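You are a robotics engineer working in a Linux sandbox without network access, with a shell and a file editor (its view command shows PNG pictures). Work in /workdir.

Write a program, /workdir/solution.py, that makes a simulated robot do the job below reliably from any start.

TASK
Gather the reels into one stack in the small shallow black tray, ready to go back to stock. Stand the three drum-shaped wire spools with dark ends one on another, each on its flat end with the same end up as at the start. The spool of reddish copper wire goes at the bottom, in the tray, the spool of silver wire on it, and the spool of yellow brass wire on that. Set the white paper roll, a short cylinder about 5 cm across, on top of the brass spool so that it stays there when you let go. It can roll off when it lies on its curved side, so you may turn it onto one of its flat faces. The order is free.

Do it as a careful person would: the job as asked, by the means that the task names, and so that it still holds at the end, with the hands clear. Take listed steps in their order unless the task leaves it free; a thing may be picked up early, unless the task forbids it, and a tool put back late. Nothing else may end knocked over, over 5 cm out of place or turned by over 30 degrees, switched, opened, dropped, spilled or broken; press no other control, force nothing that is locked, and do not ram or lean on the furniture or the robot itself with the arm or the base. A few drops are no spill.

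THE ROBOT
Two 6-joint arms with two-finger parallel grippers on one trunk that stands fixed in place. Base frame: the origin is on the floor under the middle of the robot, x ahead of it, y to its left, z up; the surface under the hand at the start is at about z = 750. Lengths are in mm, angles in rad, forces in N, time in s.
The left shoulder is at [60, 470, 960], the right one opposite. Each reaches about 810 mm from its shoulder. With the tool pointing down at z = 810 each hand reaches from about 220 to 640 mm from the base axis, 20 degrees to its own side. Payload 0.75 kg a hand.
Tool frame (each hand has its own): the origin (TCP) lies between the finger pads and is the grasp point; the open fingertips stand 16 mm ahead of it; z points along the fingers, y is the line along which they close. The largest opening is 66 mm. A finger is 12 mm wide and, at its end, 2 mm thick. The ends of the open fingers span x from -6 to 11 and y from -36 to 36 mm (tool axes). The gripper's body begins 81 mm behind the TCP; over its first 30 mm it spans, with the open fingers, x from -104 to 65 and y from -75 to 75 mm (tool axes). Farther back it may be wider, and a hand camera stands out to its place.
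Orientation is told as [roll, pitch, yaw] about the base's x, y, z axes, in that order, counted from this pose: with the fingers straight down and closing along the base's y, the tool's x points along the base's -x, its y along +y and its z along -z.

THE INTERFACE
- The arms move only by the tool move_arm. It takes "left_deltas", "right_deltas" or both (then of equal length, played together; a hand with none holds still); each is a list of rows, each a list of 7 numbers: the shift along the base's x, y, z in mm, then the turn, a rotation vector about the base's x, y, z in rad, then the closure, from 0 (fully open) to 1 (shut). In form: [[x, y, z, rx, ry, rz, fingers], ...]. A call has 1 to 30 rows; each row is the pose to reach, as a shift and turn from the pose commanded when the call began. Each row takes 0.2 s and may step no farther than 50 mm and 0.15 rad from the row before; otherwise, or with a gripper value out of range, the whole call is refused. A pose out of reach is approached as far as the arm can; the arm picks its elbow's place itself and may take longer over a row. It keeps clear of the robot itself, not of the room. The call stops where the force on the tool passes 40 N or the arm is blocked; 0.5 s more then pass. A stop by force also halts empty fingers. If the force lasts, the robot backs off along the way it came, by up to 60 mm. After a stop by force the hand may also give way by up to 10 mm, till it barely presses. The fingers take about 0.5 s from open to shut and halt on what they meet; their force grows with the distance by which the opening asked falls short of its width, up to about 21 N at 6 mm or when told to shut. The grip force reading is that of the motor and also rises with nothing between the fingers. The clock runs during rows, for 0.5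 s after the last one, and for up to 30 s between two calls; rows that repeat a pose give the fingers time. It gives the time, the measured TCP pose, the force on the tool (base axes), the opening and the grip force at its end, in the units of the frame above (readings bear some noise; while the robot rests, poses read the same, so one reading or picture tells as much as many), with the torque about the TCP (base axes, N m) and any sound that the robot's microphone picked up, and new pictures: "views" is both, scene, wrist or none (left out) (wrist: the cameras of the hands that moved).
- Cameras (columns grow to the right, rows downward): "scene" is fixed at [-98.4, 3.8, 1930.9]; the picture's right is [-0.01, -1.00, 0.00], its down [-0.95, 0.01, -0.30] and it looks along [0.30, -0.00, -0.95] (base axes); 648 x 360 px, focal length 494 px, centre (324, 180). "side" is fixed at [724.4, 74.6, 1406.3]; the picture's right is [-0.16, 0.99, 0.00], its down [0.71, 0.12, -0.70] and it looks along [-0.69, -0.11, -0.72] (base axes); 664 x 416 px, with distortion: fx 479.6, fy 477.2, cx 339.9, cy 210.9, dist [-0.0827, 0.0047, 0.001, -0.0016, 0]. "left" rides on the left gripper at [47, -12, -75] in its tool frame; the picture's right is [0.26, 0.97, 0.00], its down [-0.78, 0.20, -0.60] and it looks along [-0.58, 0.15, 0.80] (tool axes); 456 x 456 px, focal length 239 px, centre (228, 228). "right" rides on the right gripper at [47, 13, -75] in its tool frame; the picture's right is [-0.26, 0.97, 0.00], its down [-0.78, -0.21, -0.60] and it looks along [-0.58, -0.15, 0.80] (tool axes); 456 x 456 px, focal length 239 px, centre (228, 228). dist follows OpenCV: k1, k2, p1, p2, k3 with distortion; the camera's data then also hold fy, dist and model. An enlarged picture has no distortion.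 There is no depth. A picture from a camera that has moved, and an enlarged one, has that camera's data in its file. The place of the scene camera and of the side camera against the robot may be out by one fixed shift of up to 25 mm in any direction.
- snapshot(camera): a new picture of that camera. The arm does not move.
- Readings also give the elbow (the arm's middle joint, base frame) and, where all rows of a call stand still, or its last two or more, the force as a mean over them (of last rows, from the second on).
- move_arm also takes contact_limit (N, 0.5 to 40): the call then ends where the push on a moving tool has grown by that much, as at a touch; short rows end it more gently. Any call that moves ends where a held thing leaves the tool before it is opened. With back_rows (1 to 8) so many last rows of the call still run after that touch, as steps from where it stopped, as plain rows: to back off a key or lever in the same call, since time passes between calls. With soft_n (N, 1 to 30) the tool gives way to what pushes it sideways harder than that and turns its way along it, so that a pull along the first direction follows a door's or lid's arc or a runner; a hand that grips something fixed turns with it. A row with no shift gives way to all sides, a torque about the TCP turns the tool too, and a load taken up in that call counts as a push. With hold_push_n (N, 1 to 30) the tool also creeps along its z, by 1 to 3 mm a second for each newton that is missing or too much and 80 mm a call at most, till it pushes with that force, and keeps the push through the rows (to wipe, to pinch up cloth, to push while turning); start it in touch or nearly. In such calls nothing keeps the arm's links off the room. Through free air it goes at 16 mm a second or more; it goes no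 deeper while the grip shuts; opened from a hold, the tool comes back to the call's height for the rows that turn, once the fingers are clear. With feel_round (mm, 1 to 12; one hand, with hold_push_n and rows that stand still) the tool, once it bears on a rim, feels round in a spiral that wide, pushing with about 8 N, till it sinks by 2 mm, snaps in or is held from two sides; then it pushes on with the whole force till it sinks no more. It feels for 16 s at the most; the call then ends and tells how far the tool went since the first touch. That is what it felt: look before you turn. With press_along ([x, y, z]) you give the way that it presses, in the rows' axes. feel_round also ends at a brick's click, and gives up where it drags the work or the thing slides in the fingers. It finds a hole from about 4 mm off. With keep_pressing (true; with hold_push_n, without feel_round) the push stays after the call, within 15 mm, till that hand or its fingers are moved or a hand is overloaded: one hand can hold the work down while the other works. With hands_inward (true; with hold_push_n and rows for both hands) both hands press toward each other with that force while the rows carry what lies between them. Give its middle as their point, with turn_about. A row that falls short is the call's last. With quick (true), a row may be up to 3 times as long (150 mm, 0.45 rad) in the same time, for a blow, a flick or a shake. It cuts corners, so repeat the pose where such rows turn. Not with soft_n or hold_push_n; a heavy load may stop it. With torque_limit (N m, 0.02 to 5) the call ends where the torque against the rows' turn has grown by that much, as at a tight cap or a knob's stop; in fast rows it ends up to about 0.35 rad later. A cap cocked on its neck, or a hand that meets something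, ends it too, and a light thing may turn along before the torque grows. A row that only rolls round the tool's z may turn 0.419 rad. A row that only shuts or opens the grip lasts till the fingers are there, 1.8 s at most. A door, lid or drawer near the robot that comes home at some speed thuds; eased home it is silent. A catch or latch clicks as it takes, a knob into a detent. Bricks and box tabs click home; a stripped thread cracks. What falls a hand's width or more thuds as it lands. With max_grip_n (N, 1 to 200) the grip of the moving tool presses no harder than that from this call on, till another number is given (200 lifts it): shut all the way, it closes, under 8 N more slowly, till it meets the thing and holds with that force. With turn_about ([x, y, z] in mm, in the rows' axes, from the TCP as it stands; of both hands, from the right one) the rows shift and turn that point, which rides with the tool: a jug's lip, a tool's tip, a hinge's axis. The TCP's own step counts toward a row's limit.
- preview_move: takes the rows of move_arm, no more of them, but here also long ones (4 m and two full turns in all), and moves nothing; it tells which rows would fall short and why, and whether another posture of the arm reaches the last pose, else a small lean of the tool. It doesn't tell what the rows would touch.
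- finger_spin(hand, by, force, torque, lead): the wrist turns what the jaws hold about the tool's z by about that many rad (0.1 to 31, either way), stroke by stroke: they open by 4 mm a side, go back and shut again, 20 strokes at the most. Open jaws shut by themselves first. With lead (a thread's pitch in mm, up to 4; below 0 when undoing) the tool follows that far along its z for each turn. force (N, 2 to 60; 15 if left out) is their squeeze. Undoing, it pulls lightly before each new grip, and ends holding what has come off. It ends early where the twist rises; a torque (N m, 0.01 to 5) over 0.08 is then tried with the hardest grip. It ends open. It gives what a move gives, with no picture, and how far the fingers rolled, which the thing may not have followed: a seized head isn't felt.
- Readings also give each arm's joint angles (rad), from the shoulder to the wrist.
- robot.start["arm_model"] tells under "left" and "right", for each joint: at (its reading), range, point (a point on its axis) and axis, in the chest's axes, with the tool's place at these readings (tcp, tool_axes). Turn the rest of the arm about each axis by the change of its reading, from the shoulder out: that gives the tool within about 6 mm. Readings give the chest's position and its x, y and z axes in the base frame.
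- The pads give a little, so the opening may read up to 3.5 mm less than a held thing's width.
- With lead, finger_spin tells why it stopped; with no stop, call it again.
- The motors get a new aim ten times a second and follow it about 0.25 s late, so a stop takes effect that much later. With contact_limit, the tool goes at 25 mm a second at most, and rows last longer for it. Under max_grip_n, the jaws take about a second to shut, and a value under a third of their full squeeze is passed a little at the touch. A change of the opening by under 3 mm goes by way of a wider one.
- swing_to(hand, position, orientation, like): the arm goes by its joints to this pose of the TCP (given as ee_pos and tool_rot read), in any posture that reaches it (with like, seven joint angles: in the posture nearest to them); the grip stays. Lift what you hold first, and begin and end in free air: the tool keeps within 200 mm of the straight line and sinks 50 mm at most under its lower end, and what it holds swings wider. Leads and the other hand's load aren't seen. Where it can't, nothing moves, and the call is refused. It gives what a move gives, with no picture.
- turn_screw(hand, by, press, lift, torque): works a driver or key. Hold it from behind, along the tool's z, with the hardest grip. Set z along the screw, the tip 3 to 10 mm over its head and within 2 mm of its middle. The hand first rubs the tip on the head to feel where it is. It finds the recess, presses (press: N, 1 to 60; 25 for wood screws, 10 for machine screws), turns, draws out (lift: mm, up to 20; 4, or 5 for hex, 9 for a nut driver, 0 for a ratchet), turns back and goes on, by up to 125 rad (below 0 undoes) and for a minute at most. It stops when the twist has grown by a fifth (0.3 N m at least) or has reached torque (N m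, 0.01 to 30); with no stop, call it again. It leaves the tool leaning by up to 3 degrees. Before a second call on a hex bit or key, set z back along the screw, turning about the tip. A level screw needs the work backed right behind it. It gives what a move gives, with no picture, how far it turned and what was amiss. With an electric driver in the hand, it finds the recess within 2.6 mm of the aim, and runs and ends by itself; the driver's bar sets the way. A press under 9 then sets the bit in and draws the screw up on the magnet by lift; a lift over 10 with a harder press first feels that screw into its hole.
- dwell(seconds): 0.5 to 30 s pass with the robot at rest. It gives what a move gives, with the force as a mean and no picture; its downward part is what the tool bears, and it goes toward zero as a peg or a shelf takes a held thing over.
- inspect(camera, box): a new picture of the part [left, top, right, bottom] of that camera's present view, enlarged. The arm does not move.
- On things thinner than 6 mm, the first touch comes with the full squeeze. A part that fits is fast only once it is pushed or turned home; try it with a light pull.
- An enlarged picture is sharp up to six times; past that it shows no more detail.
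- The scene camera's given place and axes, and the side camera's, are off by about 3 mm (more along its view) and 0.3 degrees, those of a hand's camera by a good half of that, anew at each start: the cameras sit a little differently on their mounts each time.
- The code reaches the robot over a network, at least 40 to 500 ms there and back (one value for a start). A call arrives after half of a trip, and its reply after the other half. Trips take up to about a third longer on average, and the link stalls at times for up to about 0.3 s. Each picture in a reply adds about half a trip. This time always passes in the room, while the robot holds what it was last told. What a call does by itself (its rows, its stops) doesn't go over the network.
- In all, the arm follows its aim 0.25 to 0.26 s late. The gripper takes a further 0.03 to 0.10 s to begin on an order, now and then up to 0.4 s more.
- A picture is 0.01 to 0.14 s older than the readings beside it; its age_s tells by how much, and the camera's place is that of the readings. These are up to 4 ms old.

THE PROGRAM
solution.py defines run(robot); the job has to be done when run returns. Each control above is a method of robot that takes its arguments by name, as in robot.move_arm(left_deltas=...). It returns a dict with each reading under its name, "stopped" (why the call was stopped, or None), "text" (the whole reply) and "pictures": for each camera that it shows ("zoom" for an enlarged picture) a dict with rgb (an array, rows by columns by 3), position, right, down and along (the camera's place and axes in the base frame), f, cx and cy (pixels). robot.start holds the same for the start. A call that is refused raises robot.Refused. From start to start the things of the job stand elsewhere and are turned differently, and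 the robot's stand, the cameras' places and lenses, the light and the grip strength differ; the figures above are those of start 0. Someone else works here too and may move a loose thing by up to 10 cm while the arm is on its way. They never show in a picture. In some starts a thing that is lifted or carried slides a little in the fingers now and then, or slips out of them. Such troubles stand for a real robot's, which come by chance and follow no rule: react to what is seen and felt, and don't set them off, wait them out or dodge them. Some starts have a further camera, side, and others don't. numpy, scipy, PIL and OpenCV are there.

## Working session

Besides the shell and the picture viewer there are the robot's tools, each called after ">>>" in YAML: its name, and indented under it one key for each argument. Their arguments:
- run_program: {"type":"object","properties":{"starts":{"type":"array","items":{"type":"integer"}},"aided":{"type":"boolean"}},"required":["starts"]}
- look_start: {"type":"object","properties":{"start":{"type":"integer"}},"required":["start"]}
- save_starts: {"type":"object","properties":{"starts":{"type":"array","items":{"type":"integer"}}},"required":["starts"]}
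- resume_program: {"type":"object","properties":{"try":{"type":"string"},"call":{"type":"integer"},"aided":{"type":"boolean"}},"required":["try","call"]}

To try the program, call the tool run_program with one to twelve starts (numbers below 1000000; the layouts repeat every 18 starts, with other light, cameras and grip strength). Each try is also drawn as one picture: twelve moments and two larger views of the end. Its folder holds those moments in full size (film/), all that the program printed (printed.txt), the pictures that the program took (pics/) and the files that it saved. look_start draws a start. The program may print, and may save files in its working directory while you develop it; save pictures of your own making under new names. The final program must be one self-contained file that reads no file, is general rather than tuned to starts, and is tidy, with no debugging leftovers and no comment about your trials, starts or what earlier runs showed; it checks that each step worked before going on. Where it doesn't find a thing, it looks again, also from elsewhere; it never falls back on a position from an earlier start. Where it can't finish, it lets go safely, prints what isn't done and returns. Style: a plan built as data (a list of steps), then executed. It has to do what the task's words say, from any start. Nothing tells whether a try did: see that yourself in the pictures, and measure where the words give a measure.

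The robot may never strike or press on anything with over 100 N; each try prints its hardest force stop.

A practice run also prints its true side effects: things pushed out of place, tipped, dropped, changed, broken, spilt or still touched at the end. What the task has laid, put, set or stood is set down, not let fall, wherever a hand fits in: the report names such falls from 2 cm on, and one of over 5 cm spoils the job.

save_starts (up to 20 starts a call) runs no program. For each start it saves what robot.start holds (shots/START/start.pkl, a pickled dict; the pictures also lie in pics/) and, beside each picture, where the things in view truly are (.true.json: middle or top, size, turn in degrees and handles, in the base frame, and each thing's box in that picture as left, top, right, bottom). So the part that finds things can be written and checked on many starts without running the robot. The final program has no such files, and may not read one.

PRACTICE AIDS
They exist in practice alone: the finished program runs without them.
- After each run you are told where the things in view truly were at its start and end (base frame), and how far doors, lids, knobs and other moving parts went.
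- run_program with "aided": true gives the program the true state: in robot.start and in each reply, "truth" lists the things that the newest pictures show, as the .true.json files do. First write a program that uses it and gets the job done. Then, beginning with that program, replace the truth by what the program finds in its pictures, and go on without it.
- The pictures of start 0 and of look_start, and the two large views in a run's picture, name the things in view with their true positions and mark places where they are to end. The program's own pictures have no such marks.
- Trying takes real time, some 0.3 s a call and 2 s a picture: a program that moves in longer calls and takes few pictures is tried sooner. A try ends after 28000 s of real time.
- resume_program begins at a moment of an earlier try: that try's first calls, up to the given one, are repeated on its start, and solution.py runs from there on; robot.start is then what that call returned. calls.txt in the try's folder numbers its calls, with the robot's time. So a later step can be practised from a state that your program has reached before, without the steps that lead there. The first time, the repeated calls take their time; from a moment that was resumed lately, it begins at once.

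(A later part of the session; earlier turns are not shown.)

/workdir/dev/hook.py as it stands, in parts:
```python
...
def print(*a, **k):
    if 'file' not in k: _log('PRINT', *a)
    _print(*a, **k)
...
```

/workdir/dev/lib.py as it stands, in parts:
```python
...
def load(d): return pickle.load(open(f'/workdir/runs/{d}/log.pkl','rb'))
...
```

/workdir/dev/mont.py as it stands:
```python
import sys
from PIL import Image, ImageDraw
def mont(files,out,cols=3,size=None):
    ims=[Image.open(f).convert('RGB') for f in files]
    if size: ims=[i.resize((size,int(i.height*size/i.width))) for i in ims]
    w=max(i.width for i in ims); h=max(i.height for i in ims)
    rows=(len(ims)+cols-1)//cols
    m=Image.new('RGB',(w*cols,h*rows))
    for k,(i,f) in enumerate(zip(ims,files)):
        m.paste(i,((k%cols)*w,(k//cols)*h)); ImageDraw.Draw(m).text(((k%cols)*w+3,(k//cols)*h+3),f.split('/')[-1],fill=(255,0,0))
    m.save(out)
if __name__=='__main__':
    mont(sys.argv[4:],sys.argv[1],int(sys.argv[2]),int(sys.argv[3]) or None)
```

>>> run_program:
  starts: [23,30,31,32,33,34,35,36,37,38,39,40]
  aided: true

```text
start 23: the program ran to its end; ended at 189 s after 117 calls; force stops 0; side effects: none; picture: runs/011_start23/film.png
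truly, at the start (base frame, mm): copper wire spool middle [337.0, -15.0, 763.0], turned -55.0 degrees; black tray top [454.0, -120.0, 754.0], turned 92.0 degrees; silver wire spool middle [313.0, -156.0, 763.0], turned 63.0 degrees; brass wire spool middle [372.0, 96.0, 763.0], turned 24.0 degrees; tag roll middle [455.0, -296.0, 775.0], turned -69.0 degrees; coin middle [522.0, -12.0, 751.0], turned -90.0 degrees; black tray middle [454.0, -120.0, 758.0], turned 92.0 degrees; malachite wrapped pendant middle [520.0, 215.0, 754.0], turned -90.0 degrees; bench scale tare button middle [549.0, -195.0, 769.0], slid to -0.0 (shut 0.0, open 2.0); coin middle [548.0, -35.0, 751.0], turned -20.0 degrees; coin middle [576.0, -8.0, 751.0], turned 50.0 degrees; rubber stamp middle [635.0, 5.0, 789.0], turned 0.0 degrees; box lid middle [595.0, 265.0, 797.0], turned -90.0 degrees; cash box key middle [541.0, -409.0, 796.0], turned to 0.0 degrees (shut 0.0, open 90.0); gift box middle [595.0, 265.0, 773.0], turned -90.0 degrees; order card middle [655.0, 115.0, 751.0], turned -90.0 degrees
truly, at the end (base frame, mm): copper wire spool middle [456.0, -119.0, 767.0], turned -89.0 degrees; black tray top [454.0, -120.0, 754.0], turned 92.0 degrees; silver wire spool middle [458.0, -119.0, 793.0], turned 37.0 degrees; brass wire spool middle [458.0, -119.0, 819.0], turned -30.0 degrees; tag roll middle [460.0, -119.0, 852.0], turned 94.0 degrees; cash box key middle [541.0, -409.0, 796.0], turned to 0.0 degrees (shut 0.0, open 90.0); garnet wrapped pendant middle [526.0, 359.0, 754.0], turned -90.0 degrees; rose quartz wrapped pendant middle [520.0, 330.0, 754.0], turned -90.0 degrees; turquoise wrapped pendant middle [522.0, 477.0, 754.0], turned -90.0 degrees; lid of the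 cash box middle [612.0, -405.0, 828.0], turned to -0.0 degrees (shut 0.0, open 100.0); water jug middle [610.0, 415.0, 822.0], turned 110.0 degrees; jewellery brush middle [540.0, 560.0, 767.0], turned -90.0 degrees; malachite wrapped pendant middle [520.0, 215.0, 754.0], turned -90.0 degrees; box lid middle [595.0, 265.0, 797.0], turned -90.0 degrees; cash box middle [608.0, -405.0, 777.0], turned -90.0 degrees; bench scale tare button middle [549.0, -195.0, 769.0], slid to -0.0 (shut 0.0, open 2.0)
truly, parts that move: bench scale tare button slides from 0 (shut) to 2 (open) mm: -0 at the start, -0 to -0 on the way, -0 at the end; cash box key turns from 0 (shut) to 90 (open) degrees: 0 at the start, 0 to 0 on the way, 0 at the end; lid of the cash box turns from 0 (shut) to 100 (open) degrees: -0 at the start, -0 to -0 on the way, -0 at the end; turntable switch turns from -12 (shut) to 12 (open) degrees: -12 at the start, -12 to -12 on the way, -12 at the end
The stack stands in the tray.

start 30: the program ran to its end; ended at 227 s after 136 calls; force stops 0; side effects: none; picture: runs/011_start30/film.png
truly, at the start (base frame, mm): copper wire spool middle [343.0, 11.0, 763.0], turned -105.0 degrees; black tray top [437.0, -63.0, 754.0], turned -90.0 degrees; silver wire spool middle [298.0, -119.0, 763.0], turned 11.0 degrees; brass wire spool middle [379.0, 205.0, 763.0], turned -142.0 degrees; tag roll middle [419.0, -206.0, 775.0], turned -71.0 degrees; black tray middle [437.0, -63.0, 758.0], turned -90.0 degrees; malachite wrapped pendant middle [520.0, 215.0, 754.0], turned -90.0 degrees; coin middle [522.0, -12.0, 751.0], turned -90.0 degrees; bench scale tare button middle [549.0, -195.0, 769.0], slid to -0.0 (shut 0.0, open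 2.0); box lid middle [595.0, 265.0, 797.0], turned -90.0 degrees; coin middle [548.0, -35.0, 751.0], turned -20.0 degrees; coin middle [576.0, -8.0, 751.0], turned 50.0 degrees; rose quartz wrapped pendant middle [520.0, 330.0, 754.0], turned -90.0 degrees; gift box middle [595.0, 265.0, 773.0], turned -90.0 degrees; rubber stamp middle [635.0, 5.0, 789.0], turned 0.0 degrees; garnet wrapped pendant middle [526.0, 359.0, 754.0], turned -90.0 degrees
truly, at the end (base frame, mm): copper wire spool middle [439.0, -62.0, 767.0], turned -135.0 degrees; black tray top [437.0, -63.0, 754.0], turned -90.0 degrees; silver wire spool middle [438.0, -63.0, 793.0], turned -15.0 degrees; brass wire spool middle [441.0, -61.0, 819.0], turned 169.0 degrees; tag roll middle [441.0, -61.0, 852.0], turned 89.0 degrees; cash box key middle [541.0, -409.0, 796.0], turned to 0.0 degrees (shut 0.0, open 90.0); garnet wrapped pendant middle [526.0, 359.0, 754.0], turned -90.0 degrees; rose quartz wrapped pendant middle [520.0, 330.0, 754.0], turned -90.0 degrees; turquoise wrapped pendant middle [522.0, 477.0, 754.0], turned -90.0 degrees; lid of the cash box middle [612.0, -405.0, 828.0], turned to -0.0 degrees (shut 0.0, open 100.0); water jug middle [610.0, 415.0, 822.0], turned 110.0 degrees; jewellery brush middle [540.0, 560.0, 767.0], turned -90.0 degrees; malachite wrapped pendant middle [520.0, 215.0, 754.0], turned -90.0 degrees; cash box middle [608.0, -405.0, 777.0], turned -90.0 degrees; box lid middle [595.0, 265.0, 797.0], turned -90.0 degrees; bench scale tare button middle [549.0, -195.0, 769.0], slid to -0.0 (shut 0.0, open 2.0)
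truly, parts that move: bench scale tare button slides from 0 (shut) to 2 (open) mm: -0 at the start, -0 to -0 on the way, -0 at the end; cash box key turns from 0 (shut) to 90 (open) degrees: 0 at the start, 0 to 0 on the way, 0 at the end; lid of the cash box turns from 0 (shut) to 100 (open) degrees: -0 at the start, -0 to -0 on the way, -0 at the end; turntable switch turns from -12 (shut) to 12 (open) degrees: -12 at the start, -12 to -12 on the way, -12 at the end
While trying to stand the roll on the brass spool: the roll is not where it was.
The stack stands in the tray.

start 31: the program ran to its end; ended at 326 s after 174 calls; force stops 0; side effects: none; picture: runs/011_start31/film.png
truly, at the start (base frame, mm): copper wire spool middle [322.0, 147.0, 763.0], turned 127.0 degrees; black tray top [412.0, -22.0, 754.0], turned -87.0 degrees; silver wire spool middle [297.0, -74.0, 763.0], turned -49.0 degrees; brass wire spool middle [386.0, 254.0, 763.0], turned -124.0 degrees; tag roll middle [320.0, -266.0, 775.0], turned 10.0 degrees; black tray middle [412.0, -22.0, 758.0], turned -87.0 degrees; malachite wrapped pendant middle [520.0, 265.0, 754.0], turned -90.0 degrees; bench scale tare button middle [549.0, -145.0, 769.0], slid to -0.0 (shut 0.0, open 2.0); box lid middle [595.0, 315.0, 797.0], turned -90.0 degrees; rose quartz wrapped pendant middle [520.0, 380.0, 754.0], turned -90.0 degrees; coin middle [522.0, 38.0, 751.0], turned -90.0 degrees; coin middle [548.0, 15.0, 751.0], turned -20.0 degrees; gift box middle [595.0, 315.0, 773.0], turned -90.0 degrees; garnet wrapped pendant middle [526.0, 409.0, 754.0], turned -90.0 degrees; coin middle [576.0, 42.0, 751.0], turned 50.0 degrees; bench scale middle [635.0, -90.0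, 759.0], turned -90.0 degrees
truly, at the end (base frame, mm): copper wire spool middle [413.0, -21.0, 767.0], turned 93.0 degrees; black tray top [412.0, -22.0, 754.0], turned -87.0 degrees; silver wire spool middle [414.0, -20.0, 793.0], turned -39.0 degrees; brass wire spool middle [414.0, -20.0, 819.0], turned -161.0 degrees; tag roll middle [415.0, -19.0, 852.0], turned 31.0 degrees; cash box key middle [541.0, -359.0, 796.0], turned to 0.0 degrees (shut 0.0, open 90.0); rose quartz wrapped pendant middle [520.0, 380.0, 754.0], turned -90.0 degrees; garnet wrapped pendant middle [526.0, 409.0, 754.0], turned -90.0 degrees; turquoise wrapped pendant middle [522.0, 527.0, 754.0], turned -90.0 degrees; lid of the cash box middle [612.0, -355.0, 828.0], turned to -0.0 degrees (shut 0.0, open 100.0); malachite wrapped pendant middle [520.0, 265.0, 754.0], turned -90.0 degrees; water jug middle [610.0, 465.0, 822.0], turned 110.0 degrees; box lid middle [595.0, 315.0, 797.0], turned -90.0 degrees; gift box middle [595.0, 315.0, 773.0], turned -90.0 degrees; cash box middle [608.0, -355.0, 777.0], turned -90.0 degrees; jewellery brush middle [540.0, 610.0, 767.0], turned -90.0 degrees
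truly, parts that move: bench scale tare button slides from 0 (shut) to 2 (open) mm: -0 at the start, -0 to -0 on the way, -0 at the end; lid of the cash box turns from 0 (shut) to 100 (open) degrees: -0 at the start, -0 to -0 on the way, -0 at the end; cash box key turns from 0 (shut) to 90 (open) degrees: 0 at the start, 0 to 0 on the way, 0 at the end; turntable switch turns from -12 (shut) to 12 (open) degrees: -12 at the start, -12 to -12 on the way, -12 at the end
While trying to stand the copper spool on the tray: the copper spool is not where it was.
The stack stands in the tray.

start 32: the program ran to its end; ended at 270 s after 130 calls; force stops 0; side effects: none; picture: runs/011_start32/film.png
truly, at the start (base frame, mm): copper wire spool middle [309.0, 76.0, 763.0], turned -84.0 degrees; black tray top [381.0, -53.0, 754.0], turned -109.0 degrees; silver wire spool middle [228.0, -120.0, 763.0], turned 11.0 degrees; brass wire spool middle [362.0, 211.0, 763.0], turned -131.0 degrees; tag roll middle [296.0, -310.0, 775.0], turned -96.0 degrees; malachite wrapped pendant middle [470.0, 265.0, 754.0], turned -90.0 degrees; box lid middle [545.0, 315.0, 797.0], turned -90.0 degrees; coin middle [472.0, 38.0, 751.0], turned -90.0 degrees; gift box middle [545.0, 315.0, 773.0], turned -90.0 degrees; coin middle [526.0, 42.0, 751.0], turned 50.0 degrees; coin middle [498.0, 15.0, 751.0], turned -20.0 degrees; rose quartz wrapped pendant middle [470.0, 380.0, 754.0], turned -90.0 degrees; rubber stamp middle [585.0, 55.0, 789.0], turned 0.0 degrees; order card middle [605.0, 165.0, 751.0], turned -90.0 degrees; black tray middle [381.0, -53.0, 758.0], turned -109.0 degrees; garnet wrapped pendant middle [476.0, 409.0, 754.0], turned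 -90.0 degrees
truly, at the end (base frame, mm): copper wire spool middle [383.0, -52.0, 767.0], turned -166.0 degrees; black tray top [381.0, -53.0, 754.0], turned -109.0 degrees; silver wire spool middle [382.0, -54.0, 793.0], turned 171.0 degrees; brass wire spool middle [380.0, -55.0, 819.0], turned -164.0 degrees; tag roll middle [387.0, -54.0, 852.0], turned 97.0 degrees; cash box key middle [491.0, -359.0, 796.0], turned to 0.0 degrees (shut 0.0, open 90.0); rose quartz wrapped pendant middle [470.0, 380.0, 754.0], turned -90.0 degrees; garnet wrapped pendant middle [476.0, 409.0, 754.0], turned -90.0 degrees; lid of the cash box middle [562.0, -355.0, 828.0], turned to -0.0 degrees (shut 0.0, open 100.0); water jug middle [560.0, 465.0, 822.0], turned 110.0 degrees; malachite wrapped pendant middle [470.0, 265.0, 754.0], turned -90.0 degrees; turquoise wrapped pendant middle [472.0, 528.0, 754.0], turned -90.0 degrees; box lid middle [545.0, 315.0, 797.0], turned -90.0 degrees; gift box middle [545.0, 315.0, 773.0], turned -90.0 degrees; cash box middle [558.0, -355.0, 777.0], turned -90.0 degrees; bench scale tare button middle [499.0, -145.0, 769.0], slid to -0.0 (shut 0.0, open 2.0)
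truly, parts that move: bench scale tare button slides from 0 (shut) to 2 (open) mm: -0 at the start, -0 to -0 on the way, -0 at the end; cash box key turns from 0 (shut) to 90 (open) degrees: 0 at the start, 0 to 0 on the way, 0 at the end; lid of the cash box turns from 0 (shut) to 100 (open) degrees: -0 at the start, -0 to -0 on the way, -0 at the end; turntable switch turns from -12 (shut) to 12 (open) degrees: -12 at the start, -12 to -12 on the way, -12 at the end
The stack stands in the tray.

start 33: the program ran to its end; ended at 263 s after 143 calls; force stops 0; side effects: none; picture: runs/011_start33/film.png
truly, at the start (base frame, mm): copper wire spool middle [301.0, 120.0, 763.0], turned 39.0 degrees; black tray top [453.0, 19.0, 754.0], turned 96.0 degrees; silver wire spool middle [337.0, -92.0, 763.0], turned 129.0 degrees; brass wire spool middle [372.0, 265.0, 763.0], turned -81.0 degrees; tag roll middle [431.0, -296.0, 775.0], turned 102.0 degrees; black tray middle [453.0, 19.0, 758.0], turned 96.0 degrees; malachite wrapped pendant middle [520.0, 265.0, 754.0], turned -90.0 degrees; bench scale tare button middle [549.0, -145.0, 769.0], slid to -0.0 (shut 0.0, open 2.0); coin middle [522.0, 38.0, 751.0], turned -90.0 degrees; coin middle [548.0, 15.0, 751.0], turned -20.0 degrees; box lid middle [595.0, 315.0, 797.0], turned -90.0 degrees; gift box middle [595.0, 315.0, 773.0], turned -90.0 degrees; coin middle [576.0, 42.0, 751.0], turned 50.0 degrees; garnet wrapped pendant middle [526.0, 409.0, 754.0], turned -90.0 degrees; bench scale middle [635.0, -90.0, 759.0], turned -90.0 degrees; rubber stamp middle [635.0, 55.0, 789.0], turned 0.0 degrees
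truly, at the end (base frame, mm): copper wire spool middle [455.0, 19.0, 767.0], turned 29.0 degrees; black tray top [453.0, 19.0, 754.0], turned 96.0 degrees; silver wire spool middle [457.0, 20.0, 793.0], turned 163.0 degrees; brass wire spool middle [458.0, 21.0, 819.0], turned -148.0 degrees; tag roll middle [457.0, 21.0, 852.0], turned -3.0 degrees; cash box key middle [541.0, -359.0, 796.0], turned to 0.0 degrees (shut 0.0, open 90.0); rose quartz wrapped pendant middle [520.0, 380.0, 754.0], turned -90.0 degrees; garnet wrapped pendant middle [526.0, 409.0, 754.0], turned -90.0 degrees; turquoise wrapped pendant middle [522.0, 528.0, 754.0], turned -90.0 degrees; lid of the cash box middle [612.0, -355.0, 828.0], turned to -0.0 degrees (shut 0.0, open 100.0); malachite wrapped pendant middle [520.0, 265.0, 754.0], turned -90.0 degrees; water jug middle [610.0, 465.0, 822.0], turned 110.0 degrees; box lid middle [595.0, 315.0, 797.0], turned -90.0 degrees; gift box middle [595.0, 315.0, 773.0], turned -90.0 degrees; jewellery brush middle [540.0, 610.0, 767.0], turned -90.0 degrees; cash box middle [608.0, -355.0, 777.0], turned -90.0 degrees
truly, parts that move: bench scale tare button slides from 0 (shut) to 2 (open) mm: -0 at the start, -0 to -0 on the way, -0 at the end; cash box key turns from 0 (shut) to 90 (open) degrees: 0 at the start, 0 to 0 on the way, 0 at the end; lid of the cash box turns from 0 (shut) to 100 (open) degrees: -0 at the start, -0 to -0 on the way, -0 at the end; turntable switch turns from -12 (shut) to 12 (open) degrees: -12 at the start, -12 to -12 on the way, -12 at the end
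While trying to stand the silver spool on the copper spool: the silver spool is not where it was.
The stack stands in the tray.

start 34: the program ran to its end; ended at 225 s after 127 calls; force stops 0; side effects: none; picture: runs/011_start34/film.png
truly, at the start (base frame, mm): copper wire spool middle [247.0, 21.0, 763.0], turned 173.0 degrees; black tray top [376.0, -23.0, 754.0], turned 108.0 degrees; silver wire spool middle [249.0, -136.0, 763.0], turned 74.0 degrees; brass wire spool middle [288.0, 140.0, 763.0], turned 172.0 degrees; tag roll middle [367.0, -255.0, 775.0], turned 74.0 degrees; black tray middle [376.0, -23.0, 758.0], turned 108.0 degrees; bench scale tare button middle [499.0, -145.0, 769.0], slid to -0.0 (shut 0.0, open 2.0); coin middle [472.0, 38.0, 751.0], turned -90.0 degrees; coin middle [498.0, 15.0, 751.0], turned -20.0 degrees; bench scale middle [585.0, -90.0, 759.0], turned -90.0 degrees; coin middle [526.0, 42.0, 751.0], turned 50.0 degrees; lid of the cash box middle [562.0, -355.0, 828.0], turned to -0.0 degrees (shut 0.0, open 100.0); malachite wrapped pendant middle [470.0, 265.0, 754.0], turned -90.0 degrees; rubber stamp middle [585.0, 55.0, 789.0], turned 0.0 degrees; cash box middle [558.0, -355.0, 777.0], turned -90.0 degrees; box lid middle [545.0, 315.0, 797.0], turned -90.0 degrees
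truly, at the end (base frame, mm): copper wire spool middle [378.0, -22.0, 767.0], turned 91.0 degrees; black tray top [376.0, -23.0, 754.0], turned 108.0 degrees; silver wire spool middle [380.0, -22.0, 793.0], turned -69.0 degrees; brass wire spool middle [382.0, -24.0, 819.0], turned 135.0 degrees; tag roll middle [383.0, -23.0, 852.0], turned 174.0 degrees; cash box key middle [491.0, -359.0, 796.0], turned to 0.0 degrees (shut 0.0, open 90.0); rose quartz wrapped pendant middle [470.0, 380.0, 754.0], turned -90.0 degrees; garnet wrapped pendant middle [476.0, 409.0, 754.0], turned -90.0 degrees; lid of the cash box middle [562.0, -355.0, 828.0], turned to -0.0 degrees (shut 0.0, open 100.0); water jug middle [560.0, 465.0, 822.0], turned 110.0 degrees; turquoise wrapped pendant middle [472.0, 527.0, 754.0], turned -90.0 degrees; malachite wrapped pendant middle [470.0, 265.0, 754.0], turned -90.0 degrees; box lid middle [545.0, 315.0, 797.0], turned -90.0 degrees; gift box middle [545.0, 315.0, 773.0], turned -90.0 degrees; cash box middle [558.0, -355.0, 777.0], turned -90.0 degrees; jewellery brush middle [490.0, 610.0, 767.0], turned -90.0 degrees
truly, parts that move: bench scale tare button slides from 0 (shut) to 2 (open) mm: -0 at the start, -0 to -0 on the way, -0 at the end; lid of the cash box turns from 0 (shut) to 100 (open) degrees: -0 at the start, -0 to -0 on the way, -0 at the end; cash box key turns from 0 (shut) to 90 (open) degrees: 0 at the start, 0 to 0 on the way, 0 at the end; turntable switch turns from -12 (shut) to 12 (open) degrees: -12 at the start, -12 to -12 on the way, -12 at the end
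The stack stands in the tray.

start 35: the program ran to its end; ended at 369 s after 177 calls; force stops 0; side effects: none; picture: runs/011_start35/film.png
truly, at the start (base frame, mm): copper wire spool middle [244.0, 110.0, 763.0], turned -88.0 degrees; black tray top [398.0, 31.0, 754.0], turned 74.0 degrees; silver wire spool middle [233.0, -60.0, 763.0], turned 29.0 degrees; brass wire spool middle [273.0, 197.0, 763.0], turned 51.0 degrees; tag roll middle [239.0, -277.0, 775.0], turned 14.0 degrees; bench scale tare button middle [499.0, -145.0, 769.0], slid to -0.0 (shut 0.0, open 2.0); black tray middle [398.0, 31.0, 758.0], turned 74.0 degrees; coin middle [498.0, 15.0, 751.0], turned -20.0 degrees; coin middle [472.0, 38.0, 751.0], turned -90.0 degrees; bench scale middle [585.0, -90.0, 759.0], turned -90.0 degrees; malachite wrapped pendant middle [470.0, 265.0, 754.0], turned -90.0 degrees; coin middle [526.0, 42.0, 751.0], turned 50.0 degrees; cash box key middle [491.0, -359.0, 796.0], turned to 0.0 degrees (shut 0.0, open 90.0); box lid middle [545.0, 315.0, 797.0], turned -90.0 degrees; rubber stamp middle [585.0, 55.0, 789.0], turned 0.0 degrees; lid of the cash box middle [562.0, -355.0, 828.0], turned to -0.0 degrees (shut 0.0, open 100.0)
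truly, at the end (base frame, mm): copper wire spool middle [399.0, 31.0, 767.0], turned 60.0 degrees; black tray top [398.0, 31.0, 754.0], turned 74.0 degrees; silver wire spool middle [401.0, 32.0, 793.0], turned 152.0 degrees; brass wire spool middle [402.0, 31.0, 819.0], turned 34.0 degrees; tag roll middle [402.0, 32.0, 852.0], turned 170.0 degrees; cash box key middle [491.0, -359.0, 796.0], turned to 0.0 degrees (shut 0.0, open 90.0); rose quartz wrapped pendant middle [470.0, 380.0, 754.0], turned -90.0 degrees; garnet wrapped pendant middle [476.0, 409.0, 754.0], turned -90.0 degrees; lid of the cash box middle [562.0, -355.0, 828.0], turned to -0.0 degrees (shut 0.0, open 100.0); water jug middle [560.0, 465.0, 822.0], turned 110.0 degrees; turquoise wrapped pendant middle [472.0, 527.0, 754.0], turned -90.0 degrees; malachite wrapped pendant middle [470.0, 265.0, 754.0], turned -90.0 degrees; box lid middle [545.0, 315.0, 797.0], turned -90.0 degrees; cash box middle [558.0, -355.0, 777.0], turned -90.0 degrees; gift box middle [545.0, 315.0, 773.0], turned -90.0 degrees; jewellery brush middle [490.0, 610.0, 767.0], turned -90.0 degrees
truly, parts that move: bench scale tare button slides from 0 (shut) to 2 (open) mm: -0 at the start, -0 to -0 on the way, -0 at the end; cash box key turns from 0 (shut) to 90 (open) degrees: 0 at the start, 0 to 0 on the way, 0 at the end; lid of the cash box turns from 0 (shut) to 100 (open) degrees: -0 at the start, -0 to -0 on the way, -0 at the end; turntable switch turns from -12 (shut) to 12 (open) degrees: -12 at the start, -12 to -12 on the way, -12 at the end
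While trying to stand the roll on the brass spool: the roll is not where it was.
While trying to stand the roll on the brass spool: the right hand doesn't come to rest where it should.
The stack stands in the tray.

start 36: the program ran to its end; ended at 223 s after 123 calls; force stops 0; side effects: none; picture: runs/011_start36/film.png
truly, at the start (base frame, mm): copper wire spool middle [294.0, 57.0, 763.0], turned 128.0 degrees; black tray top [396.0, -20.0, 754.0], turned -89.0 degrees; silver wire spool middle [242.0, -50.0, 763.0], turned -133.0 degrees; brass wire spool middle [357.0, 169.0, 763.0], turned 148.0 degrees; tag roll middle [336.0, -179.0, 775.0], turned -161.0 degrees; malachite wrapped pendant middle [470.0, 265.0, 754.0], turned -90.0 degrees; box lid middle [545.0, 315.0, 797.0], turned -90.0 degrees; gift box middle [545.0, 315.0, 773.0], turned -90.0 degrees; rose quartz wrapped pendant middle [470.0, 380.0, 754.0], turned -90.0 degrees; garnet wrapped pendant middle [476.0, 409.0, 754.0], turned -90.0 degrees; water jug middle [560.0, 465.0, 822.0], turned 110.0 degrees; black tray middle [396.0, -20.0, 758.0], turned -89.0 degrees; coin middle [472.0, 38.0, 751.0], turned -90.0 degrees; order card middle [605.0, 165.0, 751.0], turned -90.0 degrees; coin middle [526.0, 42.0, 751.0], turned 50.0 degrees; rubber stamp middle [585.0, 55.0, 789.0], turned 0.0 degrees
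truly, at the end (base frame, mm): copper wire spool middle [398.0, -20.0, 767.0], turned 64.0 degrees; black tray top [396.0, -20.0, 754.0], turned -89.0 degrees; silver wire spool middle [400.0, -20.0, 793.0], turned 75.0 degrees; brass wire spool middle [400.0, -20.0, 819.0], turned 107.0 degrees; tag roll middle [400.0, -21.0, 852.0], turned 154.0 degrees; cash box key middle [491.0, -359.0, 796.0], turned to 0.0 degrees (shut 0.0, open 90.0); rose quartz wrapped pendant middle [470.0, 380.0, 754.0], turned -90.0 degrees; garnet wrapped pendant middle [476.0, 409.0, 754.0], turned -90.0 degrees; lid of the cash box middle [562.0, -355.0, 828.0], turned to -0.0 degrees (shut 0.0, open 100.0); water jug middle [560.0, 465.0, 822.0], turned 110.0 degrees; malachite wrapped pendant middle [470.0, 265.0, 754.0], turned -90.0 degrees; box lid middle [545.0, 315.0, 797.0], turned -90.0 degrees; gift box middle [545.0, 315.0, 773.0], turned -90.0 degrees; cash box middle [558.0, -355.0, 777.0], turned -90.0 degrees; bench scale tare button middle [499.0, -145.0, 769.0], slid to -0.0 (shut 0.0, open 2.0)
truly, parts that move: bench scale tare button slides from 0 (shut) to 2 (open) mm: -0 at the start, -0 to -0 on the way, -0 at the end; lid of the cash box turns from 0 (shut) to 100 (open) degrees: -0 at the start, -0 to -0 on the way, -0 at the end; cash box key turns from 0 (shut) to 90 (open) degrees: 0 at the start, 0 to 0 on the way, 0 at the end; turntable switch turns from -12 (shut) to 12 (open) degrees: -12 at the start, -12 to -12 on the way, -12 at the end
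The stack stands in the tray.

start 37: the program ran to its end; ended at 263 s after 119 calls; force stops 0; side effects: none; picture: runs/011_start37/film.png
truly, at the start (base frame, mm): copper wire spool middle [220.0, -8.0, 763.0], turned 102.0 degrees; black tray top [393.0, -23.0, 754.0], turned -93.0 degrees; silver wire spool middle [279.0, -104.0, 763.0], turned 35.0 degrees; brass wire spool middle [317.0, 156.0, 763.0], turned -117.0 degrees; tag roll middle [306.0, -332.0, 775.0], turned 130.0 degrees; black tray middle [393.0, -23.0, 758.0], turned -93.0 degrees; malachite wrapped pendant middle [470.0, 215.0, 754.0], turned -90.0 degrees; coin middle [472.0, -12.0, 751.0], turned -90.0 degrees; bench scale tare button middle [499.0, -195.0, 769.0], slid to -0.0 (shut 0.0, open 2.0); coin middle [498.0, -35.0, 751.0], turned -20.0 degrees; cash box key middle [491.0, -409.0, 796.0], turned to 0.0 degrees (shut 0.0, open 90.0); coin middle [526.0, -8.0, 751.0], turned 50.0 degrees; box lid middle [545.0, 265.0, 797.0], turned -90.0 degrees; lid of the cash box middle [562.0, -405.0, 828.0], turned to -0.0 degrees (shut 0.0, open 100.0); gift box middle [545.0, 265.0, 773.0], turned -90.0 degrees; rubber stamp middle [585.0, 5.0, 789.0], turned 0.0 degrees
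truly, at the end (base frame, mm): copper wire spool middle [394.0, -21.0, 767.0], turned -70.0 degrees; black tray top [393.0, -23.0, 754.0], turned -93.0 degrees; silver wire spool middle [395.0, -20.0, 793.0], turned 12.0 degrees; brass wire spool middle [393.0, -22.0, 819.0], turned -138.0 degrees; tag roll middle [393.0, -22.0, 852.0], turned 45.0 degrees; cash box key middle [491.0, -409.0, 796.0], turned to 0.0 degrees (shut 0.0, open 90.0); garnet wrapped pendant middle [476.0, 359.0, 754.0], turned -90.0 degrees; rose quartz wrapped pendant middle [470.0, 330.0, 754.0], turned -90.0 degrees; lid of the cash box middle [562.0, -405.0, 828.0], turned to -0.0 degrees (shut 0.0, open 100.0); water jug middle [560.0, 415.0, 822.0], turned 110.0 degrees; box lid middle [545.0, 265.0, 797.0], turned -90.0 degrees; cash box middle [558.0, -405.0, 777.0], turned -90.0 degrees; malachite wrapped pendant middle [470.0, 215.0, 754.0], turned -90.0 degrees; gift box middle [545.0, 265.0, 773.0], turned -90.0 degrees; bench scale tare button middle [499.0, -195.0, 769.0], slid to -0.0 (shut 0.0, open 2.0); polish tin lid middle [578.0, 565.0, 771.0], turned -90.0 degrees
truly, parts that move: bench scale tare button slides from 0 (shut) to 2 (open) mm: -0 at the start, -0 to -0 on the way, -0 at the end; cash box key turns from 0 (shut) to 90 (open) degrees: 0 at the start, 0 to 0 on the way, 0 at the end; lid of the cash box turns from 0 (shut) to 100 (open) degrees: -0 at the start, -0 to -0 on the way, -0 at the end; turntable switch turns from -12 (shut) to 12 (open) degrees: -12 at the start, -12 to -12 on the way, -12 at the end
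The stack stands in the tray.

start 38: the program ran to its end; ended at 219 s after 125 calls; force stops 0; side effects: none; picture: runs/011_start38/film.png
truly, at the start (base frame, mm): copper wire spool middle [252.0, 67.0, 763.0], turned -48.0 degrees; black tray top [385.0, 30.0, 754.0], turned 86.0 degrees; silver wire spool middle [273.0, -104.0, 763.0], turned 119.0 degrees; brass wire spool middle [335.0, 239.0, 763.0], turned -56.0 degrees; tag roll middle [376.0, -126.0, 775.0], turned 91.0 degrees; black tray middle [385.0, 30.0, 758.0], turned 86.0 degrees; bench scale tare button middle [499.0, -145.0, 769.0], slid to -0.0 (shut 0.0, open 2.0); coin middle [472.0, 38.0, 751.0], turned -90.0 degrees; coin middle [498.0, 15.0, 751.0], turned -20.0 degrees; coin middle [526.0, 42.0, 751.0], turned 50.0 degrees; bench scale middle [585.0, -90.0, 759.0], turned -90.0 degrees; rubber stamp middle [585.0, 55.0, 789.0], turned 0.0 degrees; malachite wrapped pendant middle [470.0, 265.0, 754.0], turned -90.0 degrees; cash box key middle [491.0, -359.0, 796.0], turned to 0.0 degrees (shut 0.0, open 90.0); box lid middle [545.0, 315.0, 797.0], turned -90.0 degrees; lid of the cash box middle [562.0, -355.0, 828.0], turned to -0.0 degrees (shut 0.0, open 100.0)
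truly, at the end (base frame, mm): copper wire spool middle [386.0, 32.0, 767.0], turned 81.0 degrees; black tray top [385.0, 30.0, 754.0], turned 86.0 degrees; silver wire spool middle [388.0, 31.0, 793.0], turned -173.0 degrees; brass wire spool middle [386.0, 32.0, 819.0], turned -103.0 degrees; tag roll middle [386.0, 32.0, 852.0], turned -159.0 degrees; cash box key middle [491.0, -359.0, 796.0], turned to 0.0 degrees (shut 0.0, open 90.0); rose quartz wrapped pendant middle [470.0, 380.0, 754.0], turned -90.0 degrees; garnet wrapped pendant middle [476.0, 409.0, 754.0], turned -90.0 degrees; lid of the cash box middle [562.0, -355.0, 828.0], turned to -0.0 degrees (shut 0.0, open 100.0); water jug middle [560.0, 465.0, 822.0], turned 110.0 degrees; malachite wrapped pendant middle [470.0, 265.0, 754.0], turned -90.0 degrees; box lid middle [545.0, 315.0, 797.0], turned -90.0 degrees; gift box middle [545.0, 315.0, 773.0], turned -90.0 degrees; cash box middle [558.0, -355.0, 777.0], turned -90.0 degrees; jewellery brush middle [490.0, 610.0, 767.0], turned -90.0 degrees; bench scale tare button middle [499.0, -145.0, 769.0], slid to -0.0 (shut 0.0, open 2.0)
truly, parts that move: bench scale tare button slides from 0 (shut) to 2 (open) mm: -0 at the start, -0 to -0 on the way, -0 at the end; cash box key turns from 0 (shut) to 90 (open) degrees: 0 at the start, 0 to 0 on the way, 0 at the end; lid of the cash box turns from 0 (shut) to 100 (open) degrees: -0 at the start, -0 to -0 on the way, -0 at the end; turntable switch turns from -12 (shut) to 12 (open) degrees: -12 at the start, -12 to -12 on the way, -12 at the end
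The stack stands in the tray.

start 39: the program ran to its end; ended at 261 s after 122 calls; force stops 0; side effects: none; picture: runs/011_start39/film.png
truly, at the start (base frame, mm): copper wire spool middle [245.0, 130.0, 763.0], turned 153.0 degrees; black tray top [388.0, -59.0, 754.0], turned 102.0 degrees; silver wire spool middle [218.0, -99.0, 763.0], turned 102.0 degrees; brass wire spool middle [371.0, 215.0, 763.0], turned -155.0 degrees; tag roll middle [287.0, -323.0, 775.0], turned 22.0 degrees; black tray middle [388.0, -59.0, 758.0], turned 102.0 degrees; coin middle [472.0, 38.0, 751.0], turned -90.0 degrees; bench scale tare button middle [499.0, -145.0, 769.0], slid to -0.0 (shut 0.0, open 2.0); malachite wrapped pendant middle [470.0, 265.0, 754.0], turned -90.0 degrees; coin middle [498.0, 15.0, 751.0], turned -20.0 degrees; coin middle [526.0, 42.0, 751.0], turned 50.0 degrees; rubber stamp middle [585.0, 55.0, 789.0], turned 0.0 degrees; box lid middle [545.0, 315.0, 797.0], turned -90.0 degrees; cash box key middle [491.0, -359.0, 796.0], turned to 0.0 degrees (shut 0.0, open 90.0); lid of the cash box middle [562.0, -355.0, 828.0], turned to -0.0 degrees (shut 0.0, open 100.0); gift box middle [545.0, 315.0, 773.0], turned -90.0 degrees
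truly, at the end (base frame, mm): copper wire spool middle [389.0, -58.0, 767.0], turned 46.0 degrees; black tray top [388.0, -59.0, 754.0], turned 102.0 degrees; silver wire spool middle [389.0, -56.0, 793.0], turned 103.0 degrees; brass wire spool middle [389.0, -57.0, 819.0], turned 152.0 degrees; tag roll middle [389.0, -57.0, 852.0], turned -22.0 degrees; cash box key middle [491.0, -359.0, 796.0], turned to 0.0 degrees (shut 0.0, open 90.0); rose quartz wrapped pendant middle [470.0, 380.0, 754.0], turned -90.0 degrees; garnet wrapped pendant middle [476.0, 409.0, 754.0], turned -90.0 degrees; lid of the cash box middle [562.0, -355.0, 828.0], turned to -0.0 degrees (shut 0.0, open 100.0); water jug middle [560.0, 465.0, 822.0], turned 110.0 degrees; malachite wrapped pendant middle [470.0, 265.0, 754.0], turned -90.0 degrees; box lid middle [545.0, 315.0, 797.0], turned -90.0 degrees; gift box middle [545.0, 315.0, 773.0], turned -90.0 degrees; cash box middle [558.0, -355.0, 777.0], turned -90.0 degrees; bench scale tare button middle [499.0, -145.0, 769.0], slid to -0.0 (shut 0.0, open 2.0); black tray middle [388.0, -59.0, 758.0], turned 102.0 degrees
truly, parts that move: bench scale tare button slides from 0 (shut) to 2 (open) mm: -0 at the start, -0 to -0 on the way, -0 at the end; cash box key turns from 0 (shut) to 90 (open) degrees: 0 at the start, 0 to 0 on the way, 0 at the end; lid of the cash box turns from 0 (shut) to 100 (open) degrees: -0 at the start, -0 to -0 on the way, -0 at the end; turntable switch turns from -12 (shut) to 12 (open) degrees: -12 at the start, -12 to -12 on the way, -12 at the end
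The stack stands in the tray.

start 40: the program ran to its end; ended at 227 s after 136 calls; force stops 0; side effects: none; picture: runs/011_start40/film.png
truly, at the start (base frame, mm): copper wire spool middle [387.0, 120.0, 763.0], turned 129.0 degrees; black tray top [505.0, 59.0, 754.0], turned 87.0 degrees; silver wire spool middle [343.0, -59.0, 763.0], turned 73.0 degrees; brass wire spool middle [433.0, 285.0, 763.0], turned 52.0 degrees; tag roll middle [475.0, -215.0, 775.0], turned -41.0 degrees; black tray middle [505.0, 59.0, 758.0], turned 87.0 degrees; coin middle [572.0, 138.0, 751.0], turned -90.0 degrees; malachite wrapped pendant middle [570.0, 365.0, 754.0], turned -90.0 degrees; coin middle [598.0, 115.0, 751.0], turned -20.0 degrees; coin middle [626.0, 142.0, 751.0], turned 50.0 degrees; rubber stamp middle [685.0, 155.0, 789.0], turned 0.0 degrees; box lid middle [645.0, 415.0, 797.0], turned -90.0 degrees; bench scale tare button middle [599.0, -45.0, 769.0], slid to -0.0 (shut 0.0, open 2.0); rose quartz wrapped pendant middle [570.0, 480.0, 754.0], turned -90.0 degrees; gift box middle [645.0, 415.0, 773.0], turned -90.0 degrees; order card middle [705.0, 265.0, 751.0], turned -90.0 degrees
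truly, at the end (base frame, mm): copper wire spool middle [506.0, 57.0, 767.0], turned 140.0 degrees; black tray top [505.0, 59.0, 754.0], turned 87.0 degrees; silver wire spool middle [506.0, 57.0, 793.0], turned 91.0 degrees; brass wire spool middle [506.0, 56.0, 819.0], turned -16.0 degrees; tag roll middle [506.0, 57.0, 852.0], turned -102.0 degrees; malachite wrapped pendant middle [570.0, 365.0, 754.0], turned -90.0 degrees; rose quartz wrapped pendant middle [570.0, 480.0, 754.0], turned -90.0 degrees; cash box key middle [591.0, -259.0, 796.0], turned to 0.0 degrees (shut 0.0, open 90.0); garnet wrapped pendant middle [576.0, 509.0, 754.0], turned -90.0 degrees; box lid middle [645.0, 415.0, 797.0], turned -90.0 degrees; gift box middle [645.0, 415.0, 773.0], turned -90.0 degrees; lid of the cash box middle [662.0, -255.0, 828.0], turned to -0.0 degrees (shut 0.0, open 100.0); turquoise wrapped pendant middle [572.0, 627.0, 754.0], turned -90.0 degrees; water jug middle [660.0, 565.0, 822.0], turned 110.0 degrees
truly, parts that move: bench scale tare button slides from 0 (shut) to 2 (open) mm: -0 at the start, -0 to -0 on the way, -0 at the end; cash box key turns from 0 (shut) to 90 (open) degrees: 0 at the start, 0 to 0 on the way, 0 at the end; lid of the cash box turns from 0 (shut) to 100 (open) degrees: -0 at the start, -0 to -0 on the way, -0 at the end; turntable switch turns from -12 (shut) to 12 (open) degrees: -12 at the start, -12 to -12 on the way, -12 at the end
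While trying to stand the copper spool on the tray: the copper spool is not where it was.
The stack stands in the tray.
```

```bash
cd /workdir; grep -h -A1 '"lid of the cash' shots/0/pics/000_scene.true.json | head -3 | cut -c1-50; python3 - <<'E'
import json
j=json.load(open('shots/0/pics/000_scene.true.json')); j=j if isinstance(j,list) else j.get('things',j)
print([x for x in j if 'lid of' in x['name']])
E
grep -n PRINT runs/011_start35/out.txt; awk '/take.*roll/{f=1} f' runs/011_start35/out.txt | grep -v 'measure_grip \[' | sed 's/  */ /g; s/ wire spool//' | cut -c1-125 | head -70
```

```text
{"time_s": 0.0, "things": [{"name": "copper wire s
[{'name': 'lid of the cash box', 'centre': [562.0, -355.0, 828.0], 'handles': [[563.0, -355.0, 849.0], [484.0, -355.0, 809.0]], 'moves': 'turns', 'axis': [0.0, 1.0, 0.0], 'pivot': [639.0, -355.0, 805.0], 'now': -0.0, 'shut_open': [0.0, 100.0], 'box': [418, 36, 523, 93]}]
156:  206 PRINT While trying to stand the roll on the brass spool: the roll is not where it was.
217:  272 PRINT While trying to stand the roll on the brass spool: the right hand doesn't come to rest where it should.
278:  369 PRINT The stack stands in the tray.
 202 take right yaw 0.00 tilt -0.38 tip 1.6 roll
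 206 TRUTH tag roll [282.0, -312.0, 775.0] -93.0
 206 travel r to [250 -275 869] off [0.2 -2.4 -3.3] 0.7deg gap 65.9
 206 TRUTH tag roll [287.0, -316.0, 775.0] -94.0
 206 v052 measure Roll sup 0.24 seen 1.00 d [-21.0 -14.4 -3.2] [-2.0 1.3 0.4] sd [5.9 5.1 3.1]
 206 PRINT While trying to stand the roll on the brass spool: the roll is not where it was.
 206 free_hands 
 209 set_fingers gap 65.9 grip 0.0 at [249.5 -277.4 865.3]
 211 creep r off [-1.1 -0.4 1.2] (tool y -0.2) 2.8deg
 221 travel r to [261 -405 980] off [-1.9 -0.7 0.5] 0.1deg gap 65.9
 221 v053 fit_resting Roll sup 0.84 seen 1.00 d [0.2 -0.3 0.8] [0.4 -0.0 -4.8] sd [10.0 10.0 6.0]
 221 examine [289 -316 776]
 227 travel r to [279 -445 895] off [0.0 -1.1 0.2] 0.3deg gap 65.9
 227 v054 fit_resting Roll sup 0.85 seen 1.00 d [-0.7 0.2 0.9] [0.4 -0.1 10.1] sd [10.0 10.0 6.0]
 227 take right yaw 0.00 tilt -0.38 tip 1.6 roll
 233 travel r to [290 -309 869] off [0.5 -0.9 0.4] 0.2deg gap 65.9
 233 v055 measure Roll sup 0.83 seen 1.00 d [0.3 -1.2 0.3] [-0.1 0.1 0.0] sd [5.5 5.4 3.5]
 236 approach r off [-1.4 -1.0 0.4] (tool y 1.3) 0.1deg
 236 v056 measure Roll sup 0.77 seen 1.00 d [-0.3 -0.1 -0.3] [-0.1 0.0 0.1] sd [1.7 1.7 1.6]
 240 creep r off [1.2 1.2 0.3] (tool y -1.0) 0.1deg
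 240 lower z off 0.3 gap 65.9 F [2.3, 2.4, 4.8]
 242 set_fingers gap 47.0 grip 28.6 at [290.8 -309.4 772.1]
 244 TRUTH tag roll [285.0, -316.0, 799.0] -95.0
 244 creep r off [-0.5 -0.1 -1.1] (tool y 0.5) 0.2deg
 244 v057 measure_grip Roll sup 0.89 seen 0.55 d [0.0 0.3 0.5] [-0.0 0.0 -0.4] sd [0.8 2.5 2.5]
 244 set_on right yaw 0.00 tilt -0.38 tip 1.6 brass spool
 250 TRUTH tag roll [314.0, -136.0, 804.0] -165.0
 255 TRUTH tag roll [350.0, 12.0, 892.0] -159.0
 255 travel r to [354 9 889] off [0.2 0.2 7.5] 0.9deg gap 48.3
 255 v058 measure_grip Roll sup 0.47 seen 0.72 d [0.6 -0.4 1.3] [0.5 4.0 -0.1] sd [2.4 1.1 2.5]
 255 v059 measure Tray sup 0.23 seen 0.31 d [30.5 -12.1 14.8] [0.7 -2.4 -3.6] sd [8.7 7.9 6.5]
 255 v060 measure Spool sup 0.84 seen 0.86 d [1.4 -0.8 1.5] [0.4 -0.4 -0.3] sd [8.3 7.1 6.6]
 258 TRUTH tag roll [404.0, 35.0, 892.0] -154.0
 258 travel r to [409 31 884] off [-1.9 1.6 12.0] 1.2deg gap 48.3
 260 TRUTH tag roll [406.0, 35.0, 871.0] -154.0
 260 approach r off [0.3 1.8 4.4] (tool y 1.5) 0.7deg
 260 v061 measure_grip Roll sup 0.60 seen 0.79 d [-4.7 -2.5 -4.0] [-1.1 4.3 -0.1] sd [2.4 1.1 2.5]
 260 v062 measure Tray sup 0.00 seen 0.00 d [0.0 0.0 0.0] [0.0 0.0 0.0] sd [3.1 3.2 3.4]
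 260 v063 measure Spool sup 0.77 seen 0.68 d [0.1 0.2 -0.4] [0.1 -0.0 -0.0] sd [2.8 2.3 3.1]
 263 TRUTH tag roll [411.0, 36.0, 873.0] -149.0
 263 approach r off [1.1 -0.1 1.9] (tool y -0.5) 0.2deg
 263 v064 measure_grip Roll sup 0.63 seen 0.83 d [3.1 -1.2 -5.5] [-0.0 3.7 -0.2] sd [2.4 1.1 2.5]
 263 v065 measure Tray sup 0.00 seen 0.00 d [0.0 0.0 0.0] [0.0 0.0 0.0] sd [2.4 2.4 2.4]
 263 v066 measure Spool sup 0.79 seen 0.66 d [-0.2 0.2 0.1] [0.1 -0.1 0.1] sd [1.9 1.5 2.0]
 266 TRUTH tag roll [407.0, 38.0, 880.0] -141.0
 266 approach r off [0.7 1.1 3.0] (tool y 0.6) 0.6deg
 266 v067 measure_grip Roll sup 0.59 seen 0.87 d [1.6 0.0 -5.8] [-0.5 3.9 -0.2] sd [2.4 1.1 2.5]
 266 v068 measure Tray sup 0.00 seen 0.00 d [0.0 0.0 0.0] [0.0 0.0 0.0] sd [2.1 2.3 2.2]
 266 v069 measure Spool sup 0.82 seen 0.54 d [0.0 0.1 0.0] [0.1 0.0 0.0] sd [1.6 1.4 1.8]
 269 TRUTH tag roll [405.0, 38.0, 886.0] -125.0
 269 approach r off [1.5 0.6 3.4] (tool y -0.2) 0.5deg
 269 v070 measure_grip Roll sup 0.57 seen 0.90 d [-0.4 -0.6 -5.9] [-0.3 4.0 -0.3] sd [2.4 1.1 2.5]
 269 v071 measure Tray sup 0.00 seen 0.00 d [0.0 0.0 0.0] [0.0 0.0 0.0] sd [2.1 2.3 2.2]
 269 v072 measure Spool sup 0.83 seen 0.41 d [0.1 -0.3 -0.2] [-0.0 0.0 -0.0] sd [1.6 1.4 1.9]
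 272 TRUTH tag roll [404.0, 37.0, 889.0] -98.0
 272 approach r off [0.7 -0.6 0.5] (tool y -0.9) 0.4deg
 272 v073 measure_grip Roll sup 0.58 seen 0.91 d [-4.5 -2.5 -4.6] [0.1 3.4 -0.4] sd [2.4 1.1 2.5]
 272 v074 measure Tray sup 0.00 seen 0.00 d [0.0 0.0 0.0] [0.0 0.0 0.0] sd [2.1 2.2 2.1]
 272 v075 measure Spool sup 0.82 seen 0.33 d [0.3 -0.0 -0.2] [0.1 -0.0 -0.1] sd [1.7 1.3 1.7]
 272 PRINT While trying to stand the roll on the brass spool: the right hand doesn't come to rest where it should.
 272 free_hands 
 272 set_down right 
 278 TRUTH tag roll [330.0, -138.0, 792.0] -157.0
 283 TRUTH tag roll [281.0, -287.0, 793.0] -87.0
 283 travel r to [285 -284 797] off [0.1 0.7 -0.6] 0.5deg gap 48.3
 286 TRUTH tag roll [282.0, -287.0, 775.0] -87.0
 286 creep r off [1.5 1.5 3.7] (tool y -1.5) 0.3deg
 286 lower z off -2.3 gap 45.5 F [-5.0, -6.4, 21.9]
 289 set_fingers gap 65.9 grip 0.0 at [286.9 -282.0 770.0]
 291 creep r off [0.2 0.6 0.0] (tool y -0.2) 0.8deg
```

View /workdir/runs/011_start35/film.png

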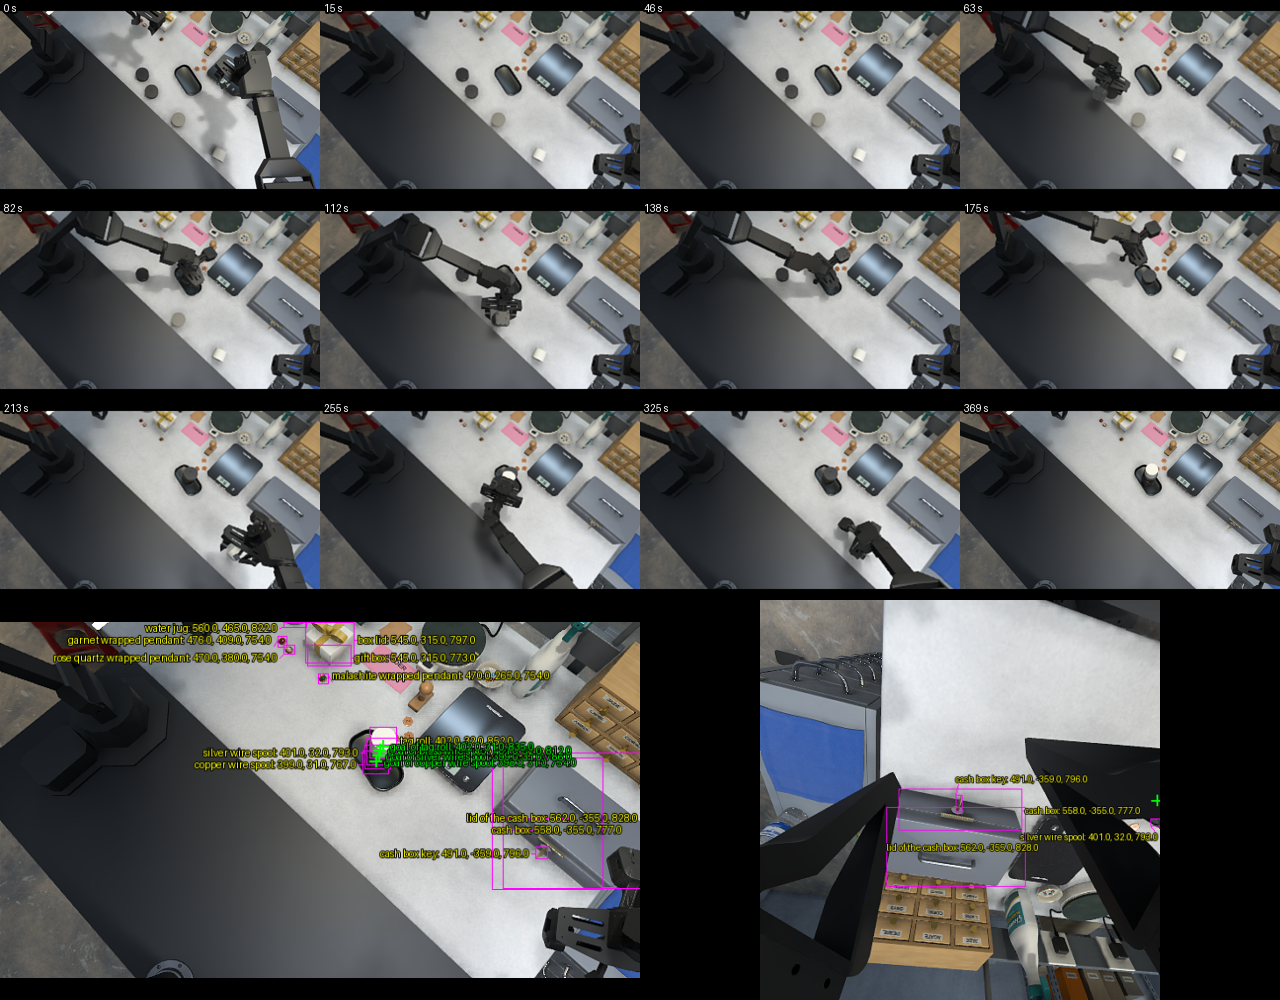

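```bash
cd /workdir; python3 dev/mont.py view/a.png 4 320 runs/011_start35/v{057,058,061,064,067,070,073}.jpg $(ls runs/011_start35/v*.jpg | tail -8 | head -1); grep 'measure_grip \[' runs/011_start35/out.txt | tail -16 | cut -c1-80
```

```text
  140    measure_grip [7.4 -0.1 9.0] axis [-0.44 -0.00 -0.90]
  170    measure_grip [6.7 -0.3 8.7] axis [-0.29 -0.00 -0.96]
  175    measure_grip [6.7 -0.3 8.8] axis [-0.29 -0.00 -0.96]
  180    measure_grip [6.8 -0.3 8.8] axis [-0.29 -0.00 -0.96]
  183    measure_grip [6.7 -0.2 8.7] axis [-0.29 -0.00 -0.96]
  244    measure_grip [7.8 -0.0 -0.5] axis [-0.93 -0.00 -0.37]
  255    measure_grip [6.4 -0.6 -0.6] axis [-0.95 -0.04 -0.32]
  260    measure_grip [11.9 -1.2 -4.4] axis [-0.97 -0.04 -0.24]
  263    measure_grip [16.7 -3.2 -0.7] axis [-0.98 -0.07 -0.18]
  266    measure_grip [22.1 -3.4 1.8] axis [-0.99 -0.08 -0.12]
  269    measure_grip [28.1 -3.3 1.9] axis [-0.99 -0.10 -0.05]
  272    measure_grip [33.0 -3.7 -3.0] axis [-0.99 -0.12 0.01]
  329    measure_grip [7.8 0.1 0.7] axis [-0.92 0.00 -0.38]
  340    measure_grip [8.0 0.0 3.3] axis [-0.92 -0.00 -0.39]
  345    measure_grip [7.9 0.0 3.3] axis [-0.92 -0.00 -0.39]
  348    measure_grip [8.0 0.0 3.3] axis [-0.92 -0.00 -0.39]
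```

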